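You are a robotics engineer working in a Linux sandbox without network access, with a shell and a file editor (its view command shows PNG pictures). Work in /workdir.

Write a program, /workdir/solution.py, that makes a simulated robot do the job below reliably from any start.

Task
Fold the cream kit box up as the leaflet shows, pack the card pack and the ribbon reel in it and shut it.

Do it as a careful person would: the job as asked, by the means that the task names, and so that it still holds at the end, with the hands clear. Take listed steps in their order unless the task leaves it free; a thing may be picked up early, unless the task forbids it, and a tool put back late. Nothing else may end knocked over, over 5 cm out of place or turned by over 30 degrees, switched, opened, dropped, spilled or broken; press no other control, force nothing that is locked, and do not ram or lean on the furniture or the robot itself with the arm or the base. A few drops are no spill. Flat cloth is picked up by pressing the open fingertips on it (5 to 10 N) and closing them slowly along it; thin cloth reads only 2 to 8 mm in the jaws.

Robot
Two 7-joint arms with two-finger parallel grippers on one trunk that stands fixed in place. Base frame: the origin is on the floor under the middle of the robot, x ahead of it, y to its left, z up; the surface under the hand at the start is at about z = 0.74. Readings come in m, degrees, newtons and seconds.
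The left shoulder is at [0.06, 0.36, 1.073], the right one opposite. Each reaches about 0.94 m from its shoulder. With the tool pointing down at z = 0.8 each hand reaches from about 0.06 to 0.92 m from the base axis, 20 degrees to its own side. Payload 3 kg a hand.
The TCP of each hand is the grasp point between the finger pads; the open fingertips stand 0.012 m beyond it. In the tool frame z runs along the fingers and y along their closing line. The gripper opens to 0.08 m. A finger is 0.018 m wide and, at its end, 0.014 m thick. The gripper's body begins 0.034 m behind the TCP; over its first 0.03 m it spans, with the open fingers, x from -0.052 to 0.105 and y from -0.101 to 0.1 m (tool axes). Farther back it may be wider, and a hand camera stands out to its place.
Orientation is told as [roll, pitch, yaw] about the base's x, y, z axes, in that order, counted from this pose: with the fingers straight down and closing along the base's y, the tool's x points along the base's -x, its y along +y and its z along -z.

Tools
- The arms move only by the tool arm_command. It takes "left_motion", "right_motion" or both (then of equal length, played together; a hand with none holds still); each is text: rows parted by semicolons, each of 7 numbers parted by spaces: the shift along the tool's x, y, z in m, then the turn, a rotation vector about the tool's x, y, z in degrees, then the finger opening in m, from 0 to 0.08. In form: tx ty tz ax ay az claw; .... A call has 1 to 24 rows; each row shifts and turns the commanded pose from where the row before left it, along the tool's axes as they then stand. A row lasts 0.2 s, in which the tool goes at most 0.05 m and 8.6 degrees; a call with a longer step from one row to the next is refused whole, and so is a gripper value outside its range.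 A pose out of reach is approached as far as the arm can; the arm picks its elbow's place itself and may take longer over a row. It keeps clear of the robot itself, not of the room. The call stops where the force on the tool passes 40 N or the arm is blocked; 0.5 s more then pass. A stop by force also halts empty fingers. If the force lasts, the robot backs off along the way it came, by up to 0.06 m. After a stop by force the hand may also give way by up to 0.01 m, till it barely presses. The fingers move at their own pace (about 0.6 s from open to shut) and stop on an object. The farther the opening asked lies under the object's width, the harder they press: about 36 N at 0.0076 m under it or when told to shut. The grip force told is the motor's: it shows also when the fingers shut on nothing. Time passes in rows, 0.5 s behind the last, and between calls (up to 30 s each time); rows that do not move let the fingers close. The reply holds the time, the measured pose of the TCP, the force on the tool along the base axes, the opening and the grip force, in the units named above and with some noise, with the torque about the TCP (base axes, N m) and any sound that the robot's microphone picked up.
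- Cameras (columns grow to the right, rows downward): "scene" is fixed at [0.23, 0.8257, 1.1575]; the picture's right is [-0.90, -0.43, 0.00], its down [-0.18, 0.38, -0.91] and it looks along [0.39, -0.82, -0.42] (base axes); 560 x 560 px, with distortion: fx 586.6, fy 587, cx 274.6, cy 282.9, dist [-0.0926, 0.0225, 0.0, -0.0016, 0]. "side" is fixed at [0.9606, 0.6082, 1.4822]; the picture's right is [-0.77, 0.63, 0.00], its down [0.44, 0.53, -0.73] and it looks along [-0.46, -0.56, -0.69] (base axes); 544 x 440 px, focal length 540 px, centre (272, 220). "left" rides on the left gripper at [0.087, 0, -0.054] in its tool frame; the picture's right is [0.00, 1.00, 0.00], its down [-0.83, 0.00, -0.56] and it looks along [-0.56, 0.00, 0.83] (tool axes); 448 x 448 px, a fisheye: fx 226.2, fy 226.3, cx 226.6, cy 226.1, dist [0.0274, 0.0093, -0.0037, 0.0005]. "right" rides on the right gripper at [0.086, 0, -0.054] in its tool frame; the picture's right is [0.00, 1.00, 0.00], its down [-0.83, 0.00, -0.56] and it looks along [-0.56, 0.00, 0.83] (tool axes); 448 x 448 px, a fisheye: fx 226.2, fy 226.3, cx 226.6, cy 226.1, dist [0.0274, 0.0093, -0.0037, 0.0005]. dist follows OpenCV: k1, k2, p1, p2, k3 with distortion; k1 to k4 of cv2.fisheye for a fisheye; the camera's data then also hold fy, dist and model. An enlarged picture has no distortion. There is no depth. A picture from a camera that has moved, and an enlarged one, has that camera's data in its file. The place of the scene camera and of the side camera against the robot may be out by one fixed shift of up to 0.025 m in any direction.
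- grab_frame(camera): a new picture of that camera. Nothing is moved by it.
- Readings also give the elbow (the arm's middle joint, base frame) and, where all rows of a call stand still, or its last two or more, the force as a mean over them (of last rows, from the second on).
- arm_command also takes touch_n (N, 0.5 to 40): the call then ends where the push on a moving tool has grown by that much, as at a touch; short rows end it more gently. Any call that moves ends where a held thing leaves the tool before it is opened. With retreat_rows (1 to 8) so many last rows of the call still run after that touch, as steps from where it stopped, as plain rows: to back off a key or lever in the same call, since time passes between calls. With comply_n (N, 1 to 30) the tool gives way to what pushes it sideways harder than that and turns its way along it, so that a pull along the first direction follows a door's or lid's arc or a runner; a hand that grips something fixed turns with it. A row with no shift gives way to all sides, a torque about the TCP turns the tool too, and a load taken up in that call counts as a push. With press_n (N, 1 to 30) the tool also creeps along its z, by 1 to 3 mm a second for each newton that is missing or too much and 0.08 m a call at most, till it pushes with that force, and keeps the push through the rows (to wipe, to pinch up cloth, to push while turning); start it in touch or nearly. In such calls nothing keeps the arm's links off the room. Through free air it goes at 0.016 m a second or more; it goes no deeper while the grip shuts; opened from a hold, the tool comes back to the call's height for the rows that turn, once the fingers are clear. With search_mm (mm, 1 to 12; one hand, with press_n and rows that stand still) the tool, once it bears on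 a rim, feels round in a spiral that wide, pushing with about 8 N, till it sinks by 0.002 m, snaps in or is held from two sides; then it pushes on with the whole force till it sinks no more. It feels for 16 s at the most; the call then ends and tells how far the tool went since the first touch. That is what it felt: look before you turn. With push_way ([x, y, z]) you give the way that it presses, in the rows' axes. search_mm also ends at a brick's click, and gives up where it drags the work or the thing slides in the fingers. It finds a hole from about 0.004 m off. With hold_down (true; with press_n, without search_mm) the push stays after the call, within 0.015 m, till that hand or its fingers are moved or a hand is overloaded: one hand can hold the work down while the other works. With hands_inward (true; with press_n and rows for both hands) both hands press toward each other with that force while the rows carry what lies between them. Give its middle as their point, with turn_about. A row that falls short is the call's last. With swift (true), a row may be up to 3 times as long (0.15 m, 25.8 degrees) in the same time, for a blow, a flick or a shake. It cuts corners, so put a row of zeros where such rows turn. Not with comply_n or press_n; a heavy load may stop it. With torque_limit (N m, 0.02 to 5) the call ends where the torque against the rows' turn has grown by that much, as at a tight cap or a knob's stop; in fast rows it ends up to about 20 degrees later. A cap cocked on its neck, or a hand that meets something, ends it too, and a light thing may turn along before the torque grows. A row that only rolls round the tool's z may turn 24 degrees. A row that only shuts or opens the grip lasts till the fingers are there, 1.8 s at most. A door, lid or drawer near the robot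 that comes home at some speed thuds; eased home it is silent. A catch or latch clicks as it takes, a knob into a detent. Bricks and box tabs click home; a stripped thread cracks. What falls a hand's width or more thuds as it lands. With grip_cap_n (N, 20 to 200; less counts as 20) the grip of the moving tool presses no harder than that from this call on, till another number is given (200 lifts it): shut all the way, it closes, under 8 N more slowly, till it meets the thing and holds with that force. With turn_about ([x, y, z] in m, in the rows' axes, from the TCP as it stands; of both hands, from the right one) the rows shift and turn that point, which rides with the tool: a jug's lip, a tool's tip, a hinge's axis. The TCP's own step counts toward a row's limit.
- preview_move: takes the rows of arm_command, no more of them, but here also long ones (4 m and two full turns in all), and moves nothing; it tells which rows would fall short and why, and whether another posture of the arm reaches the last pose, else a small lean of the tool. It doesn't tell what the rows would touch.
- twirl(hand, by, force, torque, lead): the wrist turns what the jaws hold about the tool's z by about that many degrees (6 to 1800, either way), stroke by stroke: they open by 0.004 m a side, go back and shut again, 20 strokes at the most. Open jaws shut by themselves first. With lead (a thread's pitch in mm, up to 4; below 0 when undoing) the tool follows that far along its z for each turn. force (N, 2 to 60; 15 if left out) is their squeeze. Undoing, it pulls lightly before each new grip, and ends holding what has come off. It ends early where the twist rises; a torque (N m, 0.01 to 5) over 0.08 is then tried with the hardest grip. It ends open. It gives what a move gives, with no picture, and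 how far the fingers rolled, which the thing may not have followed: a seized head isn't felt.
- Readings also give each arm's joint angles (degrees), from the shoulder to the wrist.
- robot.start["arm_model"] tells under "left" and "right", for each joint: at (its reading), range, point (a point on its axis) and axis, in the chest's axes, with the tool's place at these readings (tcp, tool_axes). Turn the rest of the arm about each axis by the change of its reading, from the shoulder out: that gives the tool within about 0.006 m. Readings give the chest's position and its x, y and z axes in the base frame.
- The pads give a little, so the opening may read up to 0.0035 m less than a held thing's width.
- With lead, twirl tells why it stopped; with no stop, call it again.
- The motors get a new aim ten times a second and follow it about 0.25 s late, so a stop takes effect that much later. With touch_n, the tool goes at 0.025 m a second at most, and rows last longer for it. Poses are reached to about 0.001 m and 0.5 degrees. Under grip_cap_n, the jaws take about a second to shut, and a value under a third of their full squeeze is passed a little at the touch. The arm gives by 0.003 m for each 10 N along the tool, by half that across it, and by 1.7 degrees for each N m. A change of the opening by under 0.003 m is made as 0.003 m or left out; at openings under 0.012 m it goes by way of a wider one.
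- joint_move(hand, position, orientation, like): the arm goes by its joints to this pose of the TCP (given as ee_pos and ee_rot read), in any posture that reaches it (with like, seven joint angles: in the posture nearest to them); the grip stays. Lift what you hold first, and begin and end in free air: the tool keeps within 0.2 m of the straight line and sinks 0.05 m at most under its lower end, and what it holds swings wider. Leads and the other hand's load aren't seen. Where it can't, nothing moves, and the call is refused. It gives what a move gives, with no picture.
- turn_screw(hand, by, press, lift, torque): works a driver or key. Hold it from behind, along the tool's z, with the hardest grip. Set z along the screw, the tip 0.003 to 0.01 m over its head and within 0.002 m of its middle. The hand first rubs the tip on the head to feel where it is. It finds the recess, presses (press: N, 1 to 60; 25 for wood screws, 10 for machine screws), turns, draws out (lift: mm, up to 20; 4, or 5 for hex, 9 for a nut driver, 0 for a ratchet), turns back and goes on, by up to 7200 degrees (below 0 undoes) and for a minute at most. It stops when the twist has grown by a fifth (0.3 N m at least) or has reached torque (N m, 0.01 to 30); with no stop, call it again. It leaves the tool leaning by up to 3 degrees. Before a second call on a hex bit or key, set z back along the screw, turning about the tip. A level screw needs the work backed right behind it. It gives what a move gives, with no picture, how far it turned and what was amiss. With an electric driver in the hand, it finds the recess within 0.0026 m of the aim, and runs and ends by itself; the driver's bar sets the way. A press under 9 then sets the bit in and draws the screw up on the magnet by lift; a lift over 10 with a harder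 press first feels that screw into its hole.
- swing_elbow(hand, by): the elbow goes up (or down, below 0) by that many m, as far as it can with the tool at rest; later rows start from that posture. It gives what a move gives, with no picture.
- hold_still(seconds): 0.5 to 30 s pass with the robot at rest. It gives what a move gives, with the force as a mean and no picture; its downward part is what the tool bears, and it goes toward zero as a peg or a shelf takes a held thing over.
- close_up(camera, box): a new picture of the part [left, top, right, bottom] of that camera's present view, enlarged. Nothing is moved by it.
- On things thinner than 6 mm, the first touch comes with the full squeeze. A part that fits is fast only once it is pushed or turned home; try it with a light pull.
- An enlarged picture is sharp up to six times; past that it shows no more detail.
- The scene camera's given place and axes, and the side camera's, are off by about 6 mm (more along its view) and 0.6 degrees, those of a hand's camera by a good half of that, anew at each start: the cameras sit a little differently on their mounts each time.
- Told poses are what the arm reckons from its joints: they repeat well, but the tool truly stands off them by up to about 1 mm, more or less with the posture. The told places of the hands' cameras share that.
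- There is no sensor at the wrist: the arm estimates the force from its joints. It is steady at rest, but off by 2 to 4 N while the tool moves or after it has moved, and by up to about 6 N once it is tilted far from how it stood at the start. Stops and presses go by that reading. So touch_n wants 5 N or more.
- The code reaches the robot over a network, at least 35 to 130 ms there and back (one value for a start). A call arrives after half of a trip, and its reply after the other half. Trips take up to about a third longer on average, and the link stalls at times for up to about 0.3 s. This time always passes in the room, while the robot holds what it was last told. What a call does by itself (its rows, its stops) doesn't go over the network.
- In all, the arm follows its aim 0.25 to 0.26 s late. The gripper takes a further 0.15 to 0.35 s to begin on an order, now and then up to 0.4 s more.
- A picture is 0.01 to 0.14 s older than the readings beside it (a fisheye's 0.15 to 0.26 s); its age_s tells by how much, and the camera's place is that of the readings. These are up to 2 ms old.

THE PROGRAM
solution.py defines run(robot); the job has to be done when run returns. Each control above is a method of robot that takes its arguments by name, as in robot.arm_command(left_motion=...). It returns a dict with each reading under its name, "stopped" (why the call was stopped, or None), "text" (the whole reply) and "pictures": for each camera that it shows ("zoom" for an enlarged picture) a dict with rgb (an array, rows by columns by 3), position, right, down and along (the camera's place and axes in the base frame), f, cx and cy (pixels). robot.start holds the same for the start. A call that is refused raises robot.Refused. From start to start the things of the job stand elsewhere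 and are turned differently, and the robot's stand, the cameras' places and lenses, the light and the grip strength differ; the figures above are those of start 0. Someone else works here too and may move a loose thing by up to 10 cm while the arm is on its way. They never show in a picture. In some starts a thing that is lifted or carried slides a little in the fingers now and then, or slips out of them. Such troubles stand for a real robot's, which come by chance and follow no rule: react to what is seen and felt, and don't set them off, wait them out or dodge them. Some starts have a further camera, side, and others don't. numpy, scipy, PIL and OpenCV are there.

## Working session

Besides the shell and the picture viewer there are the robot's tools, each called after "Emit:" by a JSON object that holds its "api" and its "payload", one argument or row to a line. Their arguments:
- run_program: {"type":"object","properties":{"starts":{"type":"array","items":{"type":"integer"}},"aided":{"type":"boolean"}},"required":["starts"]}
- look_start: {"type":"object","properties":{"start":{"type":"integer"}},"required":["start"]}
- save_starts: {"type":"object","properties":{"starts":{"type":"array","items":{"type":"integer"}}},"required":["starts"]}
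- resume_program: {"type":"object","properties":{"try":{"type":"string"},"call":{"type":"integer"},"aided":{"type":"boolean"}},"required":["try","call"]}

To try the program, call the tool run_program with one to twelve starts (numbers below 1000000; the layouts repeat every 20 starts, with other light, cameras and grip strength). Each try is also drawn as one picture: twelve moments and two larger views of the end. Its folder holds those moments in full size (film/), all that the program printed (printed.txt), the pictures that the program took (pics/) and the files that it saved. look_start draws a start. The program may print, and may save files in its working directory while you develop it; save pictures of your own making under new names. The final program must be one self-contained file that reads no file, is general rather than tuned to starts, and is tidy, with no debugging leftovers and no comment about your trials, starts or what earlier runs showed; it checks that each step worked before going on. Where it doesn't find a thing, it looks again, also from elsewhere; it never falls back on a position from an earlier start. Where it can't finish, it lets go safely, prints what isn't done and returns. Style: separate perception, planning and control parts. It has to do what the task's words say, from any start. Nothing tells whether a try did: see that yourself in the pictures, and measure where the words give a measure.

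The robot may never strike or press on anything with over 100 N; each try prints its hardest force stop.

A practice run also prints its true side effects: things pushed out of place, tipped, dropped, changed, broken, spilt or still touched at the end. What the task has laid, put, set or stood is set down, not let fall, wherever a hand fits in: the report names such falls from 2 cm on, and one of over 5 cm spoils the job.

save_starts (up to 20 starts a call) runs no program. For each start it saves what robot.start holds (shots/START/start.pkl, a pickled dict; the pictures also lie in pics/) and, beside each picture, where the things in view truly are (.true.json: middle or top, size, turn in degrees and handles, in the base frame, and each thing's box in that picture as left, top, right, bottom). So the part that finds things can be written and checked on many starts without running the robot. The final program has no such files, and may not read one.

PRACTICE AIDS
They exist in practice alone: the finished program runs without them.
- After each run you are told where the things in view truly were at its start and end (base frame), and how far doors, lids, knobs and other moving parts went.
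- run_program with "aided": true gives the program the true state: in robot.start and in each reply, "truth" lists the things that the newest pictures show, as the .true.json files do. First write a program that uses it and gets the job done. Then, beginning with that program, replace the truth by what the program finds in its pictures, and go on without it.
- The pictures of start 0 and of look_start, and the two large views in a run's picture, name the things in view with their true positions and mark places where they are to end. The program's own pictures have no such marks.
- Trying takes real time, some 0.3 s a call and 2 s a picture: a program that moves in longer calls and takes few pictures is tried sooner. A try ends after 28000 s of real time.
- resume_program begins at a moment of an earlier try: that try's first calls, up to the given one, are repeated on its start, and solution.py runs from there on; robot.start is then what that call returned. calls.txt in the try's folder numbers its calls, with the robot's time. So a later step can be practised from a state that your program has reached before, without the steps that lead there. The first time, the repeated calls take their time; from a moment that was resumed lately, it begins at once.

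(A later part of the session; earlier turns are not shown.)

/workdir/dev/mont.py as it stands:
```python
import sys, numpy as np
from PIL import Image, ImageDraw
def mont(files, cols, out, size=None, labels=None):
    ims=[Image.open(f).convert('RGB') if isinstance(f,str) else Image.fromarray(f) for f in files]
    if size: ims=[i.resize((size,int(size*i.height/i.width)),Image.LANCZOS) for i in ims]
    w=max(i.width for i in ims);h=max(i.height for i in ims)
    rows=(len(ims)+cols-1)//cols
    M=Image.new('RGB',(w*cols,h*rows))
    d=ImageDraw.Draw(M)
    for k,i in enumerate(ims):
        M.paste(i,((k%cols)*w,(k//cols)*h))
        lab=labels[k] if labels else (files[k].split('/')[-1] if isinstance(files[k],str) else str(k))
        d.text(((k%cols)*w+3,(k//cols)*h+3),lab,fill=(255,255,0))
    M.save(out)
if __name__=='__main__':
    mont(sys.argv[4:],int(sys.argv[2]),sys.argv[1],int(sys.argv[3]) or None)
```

```bash
cd /workdir; ls; ls dev; cat dev/lib.py; cat dev/mk.sh; cat dev/last.sh
```

```text
dev
pics
runs
shots
solution.py
start0
clear.py
dry.py
e1.py
e10.py
e11.py
e12.py
e13.py
e14.py
e15.py
e16.py
e17.py
e18.py
e19.py
e2.py
e3.py
e4.py
e5.py
e6.py
e7.py
e8.py
e9.py
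last.sh
lib.py
m.png
m2.png
m_left.png
m_right.png
m_scene.png
mk.sh
model.py
mont.py
opt.py
prim.py
st.py
truth.py
util.py
import numpy as np, json, pickle
import cv2
from scipy.spatial.transform import Rotation as Rot
from PIL import Image
np.set_printoptions(precision=1, suppress=True, linewidth=200)
DOWN=np.diag([-1.0,1.0,-1.0])
def log(*a):
    with open('log.txt','a') as f: print(*a,file=f)
def rx(a): return Rot.from_euler('x',a,degrees=True).as_matrix()
def ry(a): return Rot.from_euler('y',a,degrees=True).as_matrix()
def rz(a): return Rot.from_euler('z',a,degrees=True).as_matrix()
def rpy(r): return Rot.from_euler('xyz',r,degrees=True).as_matrix()@DOWN
def V(*a): return np.array(a,float)

def project(pic,P):
    d=np.asarray(P,float)-np.asarray(pic['position'])
    x,y,z=d@np.asarray(pic['right']),d@np.asarray(pic['down']),d@np.asarray(pic['along'])
    k=pic.get('dist'); m=pic.get('model')
    if m=='fisheye':
        r=np.hypot(x,y)+1e-12; th=np.arctan2(r,z); t2=th*th
        s=th*(1+t2*(k[0]+t2*(k[1]+t2*(k[2]+t2*k[3]))))/r
        u,v=x*s,y*s
    else:
        u,v=x/z,y/z
        if k is not None:
            r2=u*u+v*v; g=1+r2*(k[0]+r2*(k[1]+r2*k[4]))
            u,v=u*g+2*k[2]*u*v+k[3]*(r2+2*u*u),v*g+k[2]*(r2+2*v*v)+2*k[3]*u*v
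    return np.stack([pic['f']*u+pic['cx'],pic.get('fy',pic['f'])*v+pic['cy']],-1)

CAMS={'scene': {'position': [0.2848, 0.6844, 1.2127], 'right': [-0.9326, -0.361, 0.0], 'down': [-0.1733, 0.4478, -0.8772], 'along': [0.3167, -0.818, -0.4801], 'f': 549.1, 'cx': 274.6, 'cy': 282.9, 'fy': 549.5, 'dist': [-0.0926, 0.0225, 0.0, -0.0016, 0], 'model': 'radial'}, 'side': {'position': [0.7597, -0.496, 1.494], 'right': [0.9059, 0.4235, 0.0], 'down': [0.3399, -0.7271, -0.5964], 'along': [-0.2526, 0.5403, -0.8027], 'f': 508.5, 'cx': 272.0, 'cy': 220.0}}
class Rig:
    def __init__(s,robot):
        s.robot=robot; s.r=robot.start; s.cmd={}; s.gap={}
        for h in ('left','right'):
            s.sync(h); s.gap[h]=min(0.08,round(s.r[h+'_finger_gap'],3))
            if s.gap[h]<0.002: s.gap[h]=0
        s.c=np.zeros(3); s.B=np.eye(3); s.T={}; s.n=0
        s.note(s.r)
    def note(s,r):
        for t in r.get('truth',[]): s.T[t['name'].replace('cream kit box ','')]=dict(t,t=r.get('t'))
    def meas(s,h): return V(*s.r[h+'_ee_pos']),rpy(s.r[h+'_ee_rot'])
    def sync(s,h): s.cmd[h]=s.meas(h)
    def setbox(s):
        T=s.T; c=V(*T['cream kit box']['centre'])
        yaw=T['cream kit box']['yaw']
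        if 'lid' in T and 'back wall' in T and abs(T['back wall']['now'])<30:
            d=V(*T['lid']['pivot'])-c; 
            if 'lid flap' in T and abs(T['lid']['now'])<30: d=V(*T['lid flap']['pivot'])-c
            yaw=np.degrees(np.arctan2(d[1],d[0]))-90
        s.c=V(c[0],c[1],0.74); s.B=rz(yaw); s.yaw=yaw
    def P(s,tip,R,off=(0,0,12)):
        """box-frame mm position of the tool point off (mm, tool axes) -> world TCP pose"""
        Rw=s.B@R
        return s.c+s.B@V(*tip)/1000-Rw@V(*off)/1000,Rw
    def where(s,h,off=(0,0,12)):
        p,R=s.meas(h); return s.B.T@(p+R@V(*off)/1000-s.c)*1000
    def go(s,left=None,right=None,step=0.04,turn=8.0,tail=0,**kw):
        """paths: lists of (pos,R[,gap]); equal length if both"""
        paths={h:([p] if isinstance(p,tuple) else p) for h,p in (('left',left),('right',right)) if p is not None}
        n=len(next(iter(paths.values()))); s.last=list(paths)
        cur={h:s.cmd[h] for h in paths}; rows={h:[] for h in paths}; poses={h:[] for h in paths}
        gap=dict(s.gap)
        for i in range(n):
            k=1
            for h,p in paths.items():
                k=max(k,int(np.ceil(np.linalg.norm(p[i][0]-cur[h][0])/step-1e-6)),int(np.ceil(np.degrees(Rot.from_matrix(cur[h][1].T@p[i][1]).magnitude())/turn-1e-6)))
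            for h,p in paths.items():
                p0,R0=cur[h]; w=Rot.from_matrix(R0.T@p[i][1]).as_rotvec(); a,A=p0,R0
                g0=gap[h]
                if len(p[i])>2: gap[h]=p[i][2]
                for j in range(1,k+1):
                    b=p0+(p[i][0]-p0)*j/k; Bm=R0@Rot.from_rotvec(w*j/k).as_matrix()
                    rows[h].append(list(A.T@(b-a))+list(np.degrees(w/k))+[gap[h]]); poses[h].append((b,Bm)); a,A=b,Bm
                cur[h]=(a,A)
        for h in paths:
            for _ in range(tail): rows[h].append([0]*6+[gap[h]]); poses[h].append(cur[h])
        m=len(next(iter(rows.values())))
        for i in range(0,m,24):
            a={h+'_motion':';'.join(' '.join(f'{v:.6f}' for v in r) for r in rows[h][i:i+24]) for h in paths}
            s.r=s.robot.arm_command(**a,**kw); s.note(s.r); s.n+=1
            for h in paths: s.cmd[h]=poses[h][min(m,i+24)-1]; s.gap[h]=rows[h][min(m,i+24)-1][6]
            extra=[l for l in s.r['text'].split('\n') if not l.startswith(('t:','left_','right_','chest','left joints','right joints','stops so far'))]
            if extra and not s.r['stopped']: log('   !',' / '.join(extra)[-130:])
            if s.r['stopped'] and 'touch_n' not in kw and 'left the tool' not in s.r['stopped'] or 'out of reach' in s.r['text']:
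                log('ABORT',s.r['stopped'],s.r['left_joint angles'],s.r['right_joint angles']); s.show('abort',hands=['left','right']); s.snap('scene',(0,0,100),0.25); s.snap('side',(0,0,100),0.25); raise SystemExit
            if s.r['stopped'] or 'press_n' in kw or 'out of reach' in s.r['text']:
                for h in paths: s.sync(h)
                if s.r['stopped']: log('   stopped',s.r['stopped'][:70]); return False
        return True
    def rest(s,h):
        s.go(**{h:s.cmd[h]},tail=1); s.sync(h)
    def hold(s,h,tip,R,n=15,gap=0.0):
        s.go(**{h:g_(s,tip,R,10)+(gap,)},tail=1); s.sync(h)
        s.go(**{h:g_(s,tip,R,1.5)},step=0.005)
        s.go(**{h:[s.cmd[h]]*6},press_n=n,hold_down=True,push_way=list(s.cmd[h][1].T@V(0,0,-1)))
    def show(s,tag,parts=(),hands=None):
        o=f"{tag:10s} #{s.n} t={s.r['t']:.0f}"
        for h in hands or s.last:
            p,R=s.meas(h)
            o+=f" {h[0].upper()} {s.where(h)} e{s.B.T@(p-s.cmd[h][0])*1000} F{s.B.T@V(*s.r[h+'_ft_force'])}"
        b=s.T.get('cream kit box')
        if b: o+=" box%s y%d t%d"%(np.round(s.B.T@(V(*b['centre'])-s.c)*1000).astype(int),b['yaw'],b['tilt'])
        for n in parts:
            if n in s.T: o+=f" | {n}={s.T[n]['now']}"+('' if s.T[n]['t']==s.r['t'] else '(old)')
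        log(o)
    def snap(s,cam='scene',centre=(0,0,20),half=0.12):
        pic=CAMS[cam]
        c=s.c+s.B@V(*centre)/1000
        u=project(pic,c); w=pic['f']*half/np.linalg.norm(c-np.asarray(pic['position']))
        r=s.robot.close_up(camera=cam,box=[int(u[0]-w),int(u[1]-w),int(u[0]+w),int(u[1]+w)]); s.n+=1
        return r

def g_(s,tip,R,dz): return s.P(V(*tip)+V(0,0,dz),R)
#!/bin/bash
cat /workdir/dev/lib.py /workdir/dev/prim.py /workdir/dev/st.py "$@" > /workdir/solution.py
#!/bin/bash
cd /workdir; d=$(ls -d runs/* | sort -V | tail -1); echo $d; cat $d/log.txt; tail -n 12 $d/printed.txt | cut -c1-300; ls $d/pics/*_zoom.png >/dev/null 2>&1 && python3 dev/mont.py dev/m.png ${1:-4} ${2:-450} $d/pics/*_zoom.png
```

```bash
cd /workdir; cat dev/prim.py; cat dev/st.py; cat dev/e18.py; cat /tmp/pre.py
```

```text
UP=V(0,0,1)
def rot(axis,a): return Rot.from_rotvec(np.asarray(axis,float)*np.radians(a)).as_matrix()
def force(g,h): return g.B.T@V(*g.r[h+'_ft_force'])
def angles(g,names): return ' '.join(f"{n}={g.T[n]['now']}"+('' if g.T[n]['t']==g.r['t'] else '*') for n in names if n in g.T)
def boxnow(g):
    b=g.T['cream kit box']; return "box%s y%d t%d"%(np.round(g.B.T@(V(*b['centre'])-g.c)*1000).astype(int)[:2],b['yaw'],b['tilt'])
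def bear(g,h,n,F0):
    way=list(g.cmd[h][1].T@V(0,0,-1)); p,Rw=g.cmd[h]
    sh=V(0.06,0.36 if h=='left' else -0.36,p[2])-p; sh*=0.0035*n/28/np.linalg.norm(sh)
    q=p+V(0,0,-0.002-0.00025*n)+sh*0.7
    g.go(**{h:(q,Rw)},step=0.003,tail=2); log('   pre',force(g,h)-F0)
    g.go(**{h:[(q+sh*0.3*min(1,k/3),Rw) for k in range(6)]},press_n=n,hold_down=True,push_way=way)
def hold(g,h,tip,R,n=28,gap=0.08):
    low=9*abs(R[2,0])+(gap*500+14)*abs(R[2,1]); tip=V(tip[0],tip[1],(tip[2] if len(tip)>2 else 3)+low)
    g.go(**{h:[g.P(tip+V(0,0,15),R)+(gap,)]})
    g.go(**{h:g.P(tip+V(0,0,2),R)},step=0.007,tail=2); F0=force(g,h); bear(g,h,n,F0)
    log(f'hold {h} {g.where(h)} F{force(g,h)-F0} tare{F0}',boxnow(g))
def release(g,h,dz=70):
    g.sync(h); p,R=g.cmd[h]; g.go(**{h:[(p+V(0,0,0.012),R),(p+V(0,0,dz/1000),R)]},tail=1); g.sync(h)
def ear(g,h,sx,sy,tops=(165,),lean=4,w=15,rho=40,tilt=4,dwell=8):
    name=('left ' if sx<0 else 'right ')+('front' if sy<0 else 'back')+' ear'; side=('left' if sx<0 else 'right')+' side'
    L=ry(sx*lean)
    def B(al,ww=w,back=0):
        t=np.radians(al); rad=V(-sx*np.sin(t),sy*np.cos(t),0); nrm=V(-sx*np.cos(t),-sy*np.sin(t),0)
        yaw=np.degrees(np.arctan2(nrm[1],nrm[0]))
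        R=L@rot(np.cross(nrm,UP),tilt)@rz(yaw)@DOWN
        return g.P(V(sx*86.5,sy*63.3,1.5)+L@(rad*rho-nrm*(1.5+back)+UP*ww),R,(-9,0,12))+(0.0,)
    def show(tag): log(f"{tag:7s} #{g.n} F{force(g,h)} {angles(g,[name,side])} {boxnow(g)}")
    log('--- ear',name)
    g.go(**{h:g.P((0,110*sy,100),rz(-90*sy)@DOWN)+(0.0,)})
    g.go(**{h:[B(-26,75,12),B(-26,w+3,12)]},step=0.02); show('0')
    g.go(**{h:[B(a) for a in np.linspace(-22,90,15)]})
    a0=90
    for t in tops:
        g.go(**{h:[B(a) for a in np.linspace(a0,t,8)]},tail=2); wait(g,dwell); show(f'{t}')
        g.go(**{h:[B(a) for a in np.linspace(t,45,8)]},tail=2); show('rel'); a0=45
    g.go(**{h:B(45,85)})

def pinch_hold(g,h,tip,R,n=25):
    tip=V(*tip); sx=np.sign(tip[0])
    g.go(**{h:g.P(tip+V(15*sx,0,70),R)+(0.05,)},tail=3)
    g.go(**{h:[g.P(tip+V(15*sx,0,2),R),g.P(tip+V(0,0,2),R)]},tail=2); F0=force(g,h); log('around',boxnow(g),short(g))
    g.go(**{h:g.cmd[h]+(0.0,)},tail=5); log('pinched',g.r[h+'_finger_gap'],force(g,h)-F0,boxnow(g))
    g.cmd[h]=(g.cmd[h][0]+V(0,0,0.002),g.cmd[h][1]); g.sync(h); bear(g,h,n,F0)
    log(f'hold {h} {g.where(h)} F{force(g,h)-F0} tare{F0}',boxnow(g),angles(g,['left side','right side']))
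def chain(a1,a2,a3,s):
    """point of the inner wall's mid plane, its direction and its outer normal, in (Y,z)"""
    d=lambda a:V(-np.cos(np.radians(a)),np.sin(np.radians(a)))
    t=a1+a2+a3
    return V(-66.5,1.5)+53*d(a1)+7*d(a1+a2)+s*d(t),d(t),d(t-90)
FR=['front wall','wall top','inner wall','left side','right side','left front ear','right front ear']
def short(g,names=FR): return ' '.join(''.join(w[0] for w in n.split())+'='+(str(g.T[n]['now'])+('' if g.T[n]['t']==g.r['t'] else '*') if n in g.T else '?') for n in names)
class Panel:
    """closed fingers, outer face toward the hinge"""
    def __init__(s,g,h,name,hinge,out,yaw,r,watch=(),lean=0):
        s.g,s.h,s.r=g,h,r; s.o=V(*hinge,0); s.out=V(*out,0); s.watch=[name,*watch]; s.name=name
        R0=rot(s.out,lean)@rz(yaw)@DOWN; s.off=(0,-14*np.sign(R0[:,1]@s.out),12) if abs(R0[:,1]@s.out)>0.5 else (-9*np.sign(R0[:,0]@s.out),0,12); s.low=9*abs(np.sin(np.radians(lean))); s.R0=R0; s.tilt=-2
    def pose(s,u,z,t=None): return s.g.P(s.o+s.out*u+UP*(z+s.low),rot(np.cross(UP,s.out),s.tilt if t is None else t)@s.R0,s.off)+(0.0,)
    def go(s,pts,**kw): return s.g.go(**{s.h:[s.pose(*p) for p in pts]},**kw)
    def state(s):
        w=s.g.where(s.h,s.off)-s.o; F=force(s.g,s.h); return V(w@s.out,w[2]-s.low),V(F@s.out,F[2])
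    def show(s,tag):
        w,F=s.state(); log(f"{tag:6s} #{s.g.n} uz={w} F{F} {short(s.g,s.watch)} {boxnow(s.g)}")
    def arc(s,th,r):
        t=np.radians(th); return V(r*np.cos(t)+1.5*np.sin(t),1.5+r*np.sin(t)-1.5*np.cos(t))
    def bite(s,N=14,stops=(8,17,30,50),above=70,keep=False):
        r=s.r; log('--- bite',s.name)
        s.go([(r+7,above)],tail=2); s.go([(r+7,10)],tail=2); w0,F0=s.state()
        c=V(r-4,-1.0); s.go([(r+6,-0.5),c],step=0.004,tail=2)
        for i in range(3):
            w,F=s.state(); miss=N-(F-F0)[0]
            if miss<2 or not hasattr(s.g.robot,'twirl'): break
            c=c-V(min(miss*0.36,4),0); s.go([c],tail=2)
        s.show('in'); w,F=s.state(); o=V(w[0]-r,0); d=c-o-s.arc(0,r); pre=-d[0]; t0=0; dz=d[1]
        for t1 in stops:
            s.go([o+s.arc(t,r)-pre*V(np.cos(np.radians(t)),0.8*np.sin(np.radians(t)))+V(0,dz) for t in np.linspace(t0,t1,5)[1:]],tail=2); s.show(f'up{t1}'); t0=t1
            w,F=s.state(); t=np.radians(t1); pre+=np.clip((N*(1-max(0,t1-20)/90)-(F-F0)@V(np.cos(t),np.sin(t)))*0.3,-2.5,2.5)
        if not keep: s.go([(r+7,w[1]+4)],step=0.01,tail=1); s.show('rel')
    def sweep(s,top=155,above=None,rr=None,dwell=10,tilt=0):
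        r=s.r; rr=rr or r-11; log('--- sweep',s.name); s.tilt=tilt; z0=4+18*np.sin(np.radians(tilt))
        if above: s.go([(r+7,above)],tail=2)
        s.go([(r+7,15),(r+5,z0)],step=0.02)
        s.go([np.maximum(s.arc(t,r)-V(0,max(0,9-(t-10)*0.1)),V(-99,z0-1)) for t in range(14,61,4)]+[(r*0.28,rr),(1.5,rr)],step=0.01,tail=2); s.show('90')
        s.go([s.arc(t,rr) for t in np.linspace(90,top,8)],step=0.01,tail=2); wait(s.g,dwell); s.show(f'o{top}')
        s.go([s.arc(t,rr) for t in np.linspace(top,90,6)]+[(r-10,rr)],step=0.02,tail=2); s.show('rel')
        s.go([(r-10,90)])

def wait(g,t):
    if t: g.r=g.robot.hold_still(seconds=t); g.note(g.r); g.n+=1
def nudge(g,h,sx,Y,R,to=86.5):
    side=('left' if sx<0 else 'right')+' side'
    off=(0,-14*sx*np.sign(R[0,1]),12); P=lambda X,z:g.P((sx*X,Y,z),R,off)+(0.0,)
    g.go(**{h:[P(108,80),P(108,42),P(to,42)]},step=0.02,tail=2); log('nudge',short(g,[side]),force(g,h),boxnow(g))
    g.go(**{h:[P(104,42),P(104,90)]},step=0.02,tail=1); log('nudged',short(g,[side]))
def keys(g,h,K,pose,n=5,**kw):
    K=[V(*k) for k in K]
    for a,b in zip(K[:-1],K[1:]):
        g.go(**{h:[pose(*(a+(b-a)*u)) for u in np.linspace(0,1,n+1)[1:]]},tail=2,**kw)
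        log(f"{str(b[:3].astype(int)):11s}#{g.n} F{force(g,h)} gap{g.r[h+'_finger_gap']*1000:.0f} {short(g)} {boxnow(g)}")
def scoop(g,X=52):
    def pose(a1,a2,a3,s,lean):
        p,d,n=chain(a1,a2,a3,s); c=p+n*1.5
        return g.P((X,c[0],max(c[1],11)),rx(lean)@DOWN,(0,-40,12))+(0.08,)
    R=rx(38)@DOWN; Q=lambda Y,z:g.P((X,Y,z),R,(0,-40,12))+(0.08,)
    g.go(right=Q(-195,70),tail=3); g.go(right=[Q(-195,13),Q(-165,11)],step=0.02,tail=1); log('under',short(g))
    keys(g,'right',[(0,0,15,38,38),(0,8,30,18,38),(14,12,32,17,38),(35,12,32,17,38),(62,12,32,18,34),(86,14,32,20,25)],pose)
    wait(g,6); log('waited',short(g))
    K=[V(86,14,32,20,25),V(35,10,22,20,25)]
    keys(g,'right',K,pose)
    g.go(right=g.P((X,-150,130),rx(25)@DOWN,(0,-40,12)),tail=1); log('scooped',g.n,short(g))

def tuck(g,X=0,gap=34):
    def pose(a1,a2,a3,s,lean):
        p,d,n=chain(a1,a2,a3,s); c=p+n*1.5
        return g.P((X,c[0],c[1]),rx(lean)@DOWN,(0,gap/2+14,12))+(gap/1000,)
    def jaw(z,w): return g.P((X,-70,z),DOWN,(0,-w/2,12))+(w/1000,)
    def show(tag): log(f"{tag:9s}#{g.n} F{force(g,'right')} z{g.where('right')[2]:.1f} gap{g.r['right_finger_gap']*1000:.1f} {g.r['right_gripper_force']} {short(g)} {boxnow(g)}", g.r['text'].split('sound')[-1][:60] if 'sound' in g.r['text'] else '')
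    g.go(right=g.P((X,-185,125),rx(30)@DOWN)+(gap/1000,),tail=3)
    g.go(right=pose(30,5,15,36,30),tail=1)
    keys(g,'right',[(30,5,15,44,30),(60,9,33,44,30),(84,11,40,43,24),(86,18,62,39,10)],pose)
    for z in (60,50,40,30,19):
        g.go(right=jaw(z,gap),step=0.006,tail=2); show(f'z{z}')
    for w in (26,18,12):
        g.go(right=[jaw(19,w)],step=0.002,tail=4); show(f'w{w}')
    seat(g,X)
def seat(g,X=0,w=8.4):
    def jaw(z,w): return g.P((X,-68.5,z),DOWN,(0,-w/2,12))+(w/1000,)
    def show(tag): log(f"{tag:6s}#{g.n} F{force(g,'right')} z{g.where('right')[2]:.1f} gap{g.r['right_finger_gap']*1000:.1f} {g.r['right_gripper_force']} {short(g,FR[:3])} {boxnow(g)}", g.r.get('heard',''))
    g.go(right=jaw(17,w),tail=5); show('w')
    for z in (10,5,1,-2):
        while not g.go(right=[jaw(z,w)],step=0.002,tail=2): pass
        show(f'z{z}')
        if force(g,'right')[2]>26 or g.r.get('heard'): break
    wait(g,5); show('wait')
    g.go(right=[g.cmd['right']+(0.03,)],tail=4); show('open')
    g.sync('right'); g.go(right=[jaw(80,9)[:2]],tail=2); show('up')
def to_lid(g):
    g.sync('left'); g.go(left=g.cmd['left']+(0.04,),tail=4); release(g,'left',70); log('unpinched',short(g),boxnow(g))
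    RL=rx(-30)@rz(90)@DOWN
    g.go(left=g.P((0,145,100),RL)+(0.08,),tail=2); hold(g,'left',(0,145),RL,30); g.setbox()
YH,YW=40,-30
def sides(g):
    RL=rx(-37)@rz(90)@DOWN
    g.go(left=g.P((0,140,120),RL)+(0.08,),right=g.P((0,-200,160),DOWN)+(0.0,))
    hold(g,'left',(0,YH),RL,30); g.show('h1'); g.setbox()
    Panel(g,'right','wall top',(0,-121),(0,-1),0,56.5,watch=['front wall','inner wall']).bite(N=15,stops=(10,22,36,55,72)); g.setbox(); g.show('chain')
    for sx,name in ((1,'right side'),(-1,'left side')):
        g.go(right=g.P((0,-150,90),rz(90)@DOWN))
        f=Panel(g,'right',name,(sx*86.5,YW),(sx,0),90,53); g.go(right=g.P((sx*160,-100,80),f.R0)); f.bite(N=13,above=50)
        g.go(right=g.P((sx*160,-100,80),f.R0)); g.setbox(); g.show(name)
    release(g,'left',20); g.setbox()
    hold(g,'left',(0,155),RL,30); g.show('h3'); g.setbox()
    Panel(g,'right','left side',(-86.5,30),(-1,0),90,53,watch=['left front ear']).sweep(153,70); g.show('sweepL')
    g.setbox()
    Panel(g,'right','right side',(86.5,30),(1,0),90,53,watch=['right front ear']).sweep(153,90); g.show('sweepR')
    g.setbox()
def ears(g):
    for sx in (1,-1):
        ear(g,'right',sx,-1,(148,)); g.setbox(); g.show('ear')
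    g.go(right=g.P((0,-108,100),rz(90)@DOWN)+(0.08,),tail=3)
    hold(g,'right',(0,-108),rx(17)@rz(90)@DOWN,25); g.setbox(); g.show('h4')
    release(g,'left',100); g.go(left=g.P((0,160,110),DOWN))
    for sx in (1,-1):
        ear(g,'left',sx,1,(146,)); g.setbox(); g.show('ear')
        if sx>0: g.go(left=g.P((90,50,100),rz(-90)@DOWN)); nudge(g,'left',1,40,rz(-90)@DOWN); g.go(left=g.P((0,110,100),rz(-90)@DOWN))
def front(g,sx=1,yaw=90):
    g.go(left=[g.P((-40*sx,90,110),DOWN),g.P((-86*sx,60,110),rx(-20)@rz(90)@DOWN)])
    pinch_hold(g,'left',(-86.5*sx,35,36),rx(-31)@rz(90)@DOWN); g.setbox(); g.show('pinch')
    release(g,'right',70); g.setbox(); log(boxnow(g),force(g,'left'))
    g.setbox(); g.show('ready')

LD=['back wall','lid','lid flap','left lid wing','right lid wing']
def ori(yaw,lx=0,ly=0): return rx(-ly)@ry(lx)@rz(yaw)@DOWN
def wing_far(g):
    release(g,'left',100); g.go(left=g.P((120,260,130),DOWN)+(0.0,)); g.setbox()
    RR=ori(59,-19,-16)
    g.go(right=[g.P((-30,-40,170),ori(30))+(0.058,),g.P((-55,149,130),RR)]); hold(g,'right',(-55,149),RR,28,0.058); g.setbox(); g.show('h5')
    f=Panel(g,'left','right lid wing',(82,207),(1,0),0,44.5,watch=['lid'],lean=-11)
    f.bite(N=10,above=70); g.setbox(); f.sweep(151,tilt=15); g.setbox(); g.show('far wing')
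def wing_near(g):
    g.go(left=g.P((110,270,130),ori(36))+(0.03,)); release(g,'right',90); g.go(right=[g.P((-120,150,120),ori(120))+(0.0,),g.P((-140,187,100),ori(180))])
    RL=ori(36,24,35)
    g.go(left=g.P((50,228,110),RL)); hold(g,'left',(50,228),RL,28,0.03); g.setbox(); g.show('h6',['right lid wing'])
    f=Panel(g,'right','left lid wing',(-82,187),(-1,0),180,44.5,watch=['lid'],lean=-10)
    f.bite(N=10,above=70); g.setbox(); f.sweep(151,tilt=14); g.setbox(); g.show('near wing',['right lid wing'])
def flap(g):
    release(g,'left',100); g.go(left=[g.P((45,310,130),ori(-20)),g.P((45,310,110),ori(-90))+(0.0,)])
    RR=ori(90,-8,-9); g.go(right=g.P((-15,148,120),RR)+(0.04,)); hold(g,'right',(-15,148),RR,28,0.04); g.setbox(); g.show('h7',['right lid wing'])
    f=Panel(g,'left','lid flap',(45,242.7),(0,1),-90,44.3,watch=['lid'],lean=8); f.bite(N=13,above=80); g.setbox(); f.sweep(157,tilt=20); g.setbox(); g.show('flap')
def wings(g): wing_far(g); wing_near(g); flap(g)
def lidpt(b,l,s,n=1.5):
    d=lambda a:V(np.cos(np.radians(a)),np.sin(np.radians(a)))
    return V(66.5,1.5)+53.1*d(b)+s*d(b+l)+n*d(b+l-90)
def anchor_front(g):
    RR=rx(43)@rz(90)@DOWN
    g.go(right=g.P((0,-56,110),RR)+(0.08,),tail=2); hold(g,'right',(0,-56,56),RR,20); g.setbox(); g.show('h7')
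def lkeys(g,K,X=0,yaw=-90,n=5):
    def pose(b,l,s,lean):
        c=lidpt(b,l,s)
        if b+l+lean<90: c=lidpt(b,l,123.1)-(123.1-s)*V(np.sin(np.radians(lean)),np.cos(np.radians(lean)))
        return g.P((X,c[0],c[1]),rx(-lean)@rz(yaw)@DOWN,(9*(1 if yaw>0 else -1),0,12))+(0.0,)
    K=[V(*k) for k in K]
    for a,b in zip(K[:-1],K[1:]):
        g.go(left=[pose(*(a+(b-a)*u)) for u in np.linspace(0,1,n+1)[1:]],tail=2)
        log(f"{str(b[:3].astype(int)):11s}#{g.n} F{force(g,'left')} {short(g,LD)} {boxnow(g)}")
def anchor_bar(g,Y=3,lean=28):
    RR=ori(90,0,-lean); g.go(right=g.P((0,Y,110),RR)+(0.0,),tail=2)
    z=54.5-46*np.cos(np.radians(lean))+18*np.sin(np.radians(lean))
    g.go(right=g.P((0,Y,z+12),RR),tail=2); F0=force(g,'right')
    g.go(right=g.P((0,Y,z-8),RR),touch_n=6); log('touch',z,g.where('right'),force(g,'right')-F0); g.sync('right')
    bear(g,'right',25,F0); log('bar',g.where('right'),force(g,'right')-F0,boxnow(g)); g.setbox(); g.show('anchor')
def backwall(g):
    def pose(b,l,out=0,z=26):
        c=lidpt(b,l,123.1+out,0); t=np.radians((b+l)*0.66+90)
        return g.P((0,c[0]+z*np.cos(t),c[1]+z*np.sin(t)),rx((b+l)*0.66)@DOWN)
    g.go(left=[g.P((20,270,120),ori(-45)),pose(0,0,0,90)+(0.03,)],tail=2); g.go(left=pose(0,0),tail=1); g.go(left=pose(0,0)+(0.0,),tail=5)
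    log('pinched',g.r['left_finger_gap'],force(g,'left'),short(g,LD))
    b0=0
    for b1 in (10,20,32,45):
        g.go(left=[pose(b,min(6,0.5*b),min(1.5,b/5)) for b in np.linspace(b0,b1,6)[1:]],tail=2); b0=b1
        log(f"b{b1} #{g.n} F{force(g,'left')} {short(g,LD)} {boxnow(g)}")
    wait(g,4)
    g.go(left=[pose(b,2,0) for b in np.linspace(45,16,8)[1:]],tail=2); log(f"down #{g.n} F{force(g,'left')} {short(g,LD)} {boxnow(g)}")
    g.go(left=g.cmd['left']+(0.04,),tail=4); g.go(left=pose(16,2,0,90),tail=1); log(f"free #{g.n} {short(g,LD)} {boxnow(g)}")
    g.go(left=[g.P((0,290,150),ori(-45))+(0.0,),g.P((0,290,130),ori(-90,0,25)),g.P((0,260,38),ori(-90,0,35))]); g.show('behind')
    lkeys(g,[(17,0,103,35),(17,0,103,35),(30,2,105,45),(45,3,107,45),(60,4,100,38),(75,4,88,25),(89,4,80,12)]); wait(g,8); g.show('back')
    lkeys(g,[(89,4,80,12),(90,26,78,6)]); wait(g,3)
    lkeys(g,[(90,26,78,6),(85,4,80,12),(60,4,95,38),(38,2,103,48)]); g.go(left=g.P((0,260,100),ori(-90,0,48)),tail=1); log(short(g,LD)); g.show('lid up')
def pack(g):
    release(g,'right',110); g.setbox()
    for name,w,at,yaw in (('card pack',55,(24,3.5),90),('ribbon reel',52,(-36,3.5),0)):
        t=g.T[name]; c=V(*t['centre']); R=rz((t['yaw']+90+90)%180-90)@DOWN
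        g.go(right=(V(c[0],c[1],0.87),R,0.08),tail=1); g.go(right=(V(c[0],c[1],0.766),R),tail=1); g.go(right=g.cmd['right']+((w-8)/1000,),tail=5)
        g.go(right=(V(c[0],c[1],0.87),R),tail=1); log(name,g.r['right_finger_gap'],force(g,'right'))
        g.go(right=g.P((*at,100),ori(yaw)),tail=1); g.go(right=g.P((*at,20),ori(yaw)),tail=2); F0=force(g,'right')
        g.go(right=g.P((*at,6),ori(yaw)),touch_n=5); log('down',g.where('right'),force(g,'right')-F0); g.sync('right')
        g.go(right=g.cmd['right']+((w+8)/1000,),tail=5); release(g,'right',100); log(g.B.T@(V(*g.T[name]['centre'])-g.c)*1000,boxnow(g)); g.setbox(); g.show('packed')
def shut(g):
    anchor_front(g)
    lkeys(g,[(38,2,103,48),(50,8,90,45),(70,10,80,25),(90,20,70,12),(90,36,70,12),(90,45,65,14),(90,55,60,16),(90,65,58,18),(90,72,58,18),(90,77,58,18)])
    g.snap('scene',(0,0,60),0.14); g.snap('side',(0,0,60),0.14)
    g.sync('right'); p,R=g.cmd['right']; g.go(right=[(p+V(0,0,0.002),R),(p+g.B@V(0,-0.05,0.01),R)],step=0.01,tail=1); g.go(right=g.P((0,-200,150),ori(90)))
    lkeys(g,[(90,77,58,18),(90,84,85,6),(90,90,90,0),(90,92,90,0)]); wait(g,10); log(short(g,LD),g.r.get('heard'))
    release(g,'left',100); log(short(g,LD)); wait(g,10); log(short(g,LD)); g.go(left=g.P((0,300,200),ori(-90)))
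def backwall2(g):
    anchor_bar(g)
    def pose(b,l,out=0,z=26):
        c=lidpt(b,l,75+out,-z); return g.P((83,c[0],c[1]),ori(-90,0,20-b-l))
    g.go(left=[pose(0,0,0,90)+(0.03,)],tail=2); g.go(left=pose(0,0),tail=1); g.go(left=pose(0,0)+(0.0,),tail=5)
    log('pinched',g.r['left_finger_gap'],force(g,'left'),short(g,LD))
    b0=0
    for b1 in (10,20,32,48):
        g.go(left=[pose(b,min(4,0.4*b),min(0.5,b/10)) for b in np.linspace(b0,b1,6)[1:]],tail=2); b0=b1
        log(f"b{b1} #{g.n} F{force(g,'left')} {short(g,LD)} {boxnow(g)}")
    wait(g,5)
    g.go(left=[pose(b,1,0) for b in np.linspace(48,19,8)[1:]],tail=2); log(f"down #{g.n} F{force(g,'left')} {short(g,LD)} {boxnow(g)}")
    g.go(left=g.cmd['left']+(0.03,),tail=4); g.go(left=pose(19,1,0,90),tail=1); log(f"free #{g.n} {short(g,LD)} {boxnow(g)}")
    g.go(left=[g.P((60,290,150),ori(-90,0,10))+(0.0,),g.P((0,290,130),ori(-90,0,25)),g.P((0,260,40),ori(-90,0,35))]); g.show('behind')
    lkeys(g,[(19,0,103,35),(19,0,103,35),(30,2,105,45),(45,3,107,45),(60,4,100,38),(75,4,95,28),(90,6,90,18)]); wait(g,8); g.show('back')
    lkeys(g,[(90,6,90,18),(60,4,95,38),(38,2,103,48)]); g.go(left=g.P((0,260,100),ori(-90,0,48)),tail=1); log(short(g,LD)); g.show('lid up')

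def flap2(g,top=103):
    release(g,'left',100); g.go(left=[g.P((45,310,130),ori(-20)),g.P((45,310,110),ori(-90))+(0.0,)])
    RR=ori(90,-8,-9); g.go(right=g.P((-15,148,120),RR)+(0.04,)); hold(g,'right',(-15,148),RR,28,0.04); g.setbox(); g.show('h7',['right lid wing'])
    f=Panel(g,'left','lid flap',(45,242.7),(0,1),-90,44.3,watch=['lid'],lean=8); f.bite(N=13,above=80); g.setbox(); f.sweep(top,tilt=0,dwell=4); g.setbox(); g.show('flap')
    release(g,'right',110); g.go(right=g.P((0,0,130),ori(90,0,-10)))
def dv(a): return V(np.cos(np.radians(a)),np.sin(np.radians(a)))
def flaptip(b,l,f): return lidpt(b,l,123.1,0)+44.3*dv(b+l+f)
def clamp_pose(g,l,lam,s,X,gap):
    c=lidpt(90,l,s); return g.P((X,c[0],c[1]),ori(0,0,lam),(0,-gap/2-(14 if lam<90-l else 0),12))+(gap/1000,)
def cc(l,gap=70,zr=46,Yr=68.3):
    from scipy.optimize import brentq
    def miss(lam):
        c=V(-np.cos(np.radians(lam)),np.sin(np.radians(lam))); n=dv(l)
        return min((V(Yr,zr)+w*c-V(66.5,54.6))@n-1.5 for w in (gap,gap+14))
    return brentq(miss,-20,70)
def cpose(g,l,X,gap=70,zr=46,Yr=68.3): return g.P((X,Yr,zr),ori(0,0,cc(l,gap,zr,Yr)),(0,gap/2,12))+(gap/1000,)
def flappt(b,l,f,c,n=1.5): return lidpt(b,l,123.1,0)+c*dv(b+l+f)+n*dv(b+l+f-90)
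def cup(g,b,l,a,rho,X,gap=68):
    return g.P((X,*lidpt(b,l,123.1-a)),ori(0,0,180-b-l-rho),(0,gap/2,12))+(gap/1000,)
def cup_for(f,c,gap=68):
    W=c*dv(-f)+1.5*dv(90-f); rho=np.degrees(np.arcsin((1.5-W[1])/gap)); return gap*np.cos(np.radians(rho))-W[0],rho
def shut5(g,X=45):
    def show(tag): log(f"{tag:14s}#{g.n} FL{force(g,'left')} FR{force(g,'right')} {short(g,LD)} {boxnow(g)}",g.r.get('heard') or '')
    RR=ori(90,0,-20); tip=(-107,-68,55)
    g.go(right=g.P((-107,-68,110),RR)+(0.08,),left=g.P((X,250,170),ori(0,0,48))+(0.068,),tail=2); hold(g,'right',tip,RR,25); g.setbox(); g.show('h7')
    def run(K):
        K=[V(*k) for k in K]
        for a,b in zip(K[:-1],K[1:]):
            g.go(left=[cup(g,*(a+(b-a)*u),X) for u in np.linspace(0,1,6)[1:]],tail=2); show(str(b.astype(int)))
    g.go(left=cup(g,38,1,-25,90,X))
    run([(38,1,-25,90),(39,1,16,90),(54,1,18,80),(73,4,20,62),(90,17,20,38),(90,30,24,24),(90,35,*cup_for(58,27)),(90,41,*cup_for(82,30)),(90,48,*cup_for(107,33))]); g.show('folded')
    run([(90,48,*cup_for(107,33)),(90,56,*cup_for(108,33)),(90,63,*cup_for(108,33)),(90,70,*cup_for(107,33))]); g.show('entry')
    g.snap('scene',(0,0,60),0.14)
    run([(90,70,*cup_for(107,33)),(90,74,*cup_for(105,26)),(90,78,*cup_for(102,18)),(90,79,55,10),(90,84,55,6)]); g.show('in')
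    g.sync('right'); p,R=g.cmd['right']; g.go(right=[(p+V(0,0,0.010),R),(p+g.B@V(0,-0.05,0.014),R)],step=0.01,tail=1); g.sync('right')
    g.go(right=g.P((-50,-200,150),ori(90))); show('off')
    run([(90,84,55,6),(90,88,45,6),(90,92,45,6)]); wait(g,10); show('wait'); g.show('shut')
    release(g,'left',100); show('free'); wait(g,20); show('later')
    g.go(left=g.P((0,300,200),ori(0))); wait(g,20); show('later')
def run(robot):
    g=Rig(robot); g.setbox(); g.n=258
    shut5(g)
    g.snap('scene',(0,0,50),0.14); g.snap('side',(0,0,50),0.14)
def run(robot):
    g=Rig(robot); g.setbox()
    for n,c,y in (('card pack',(0.539,-0.259,0.756),-85),('ribbon reel',(0.669,-0.255,0.756),-88)): g.T.setdefault(n,dict(centre=c,yaw=y,t=0))
    sides(g); ears(g); front(g); scoop(g); to_lid(g); tuck(g); wing_far(g); wing_near(g); flap2(g); backwall2(g); pack(g); shut5(g)
```

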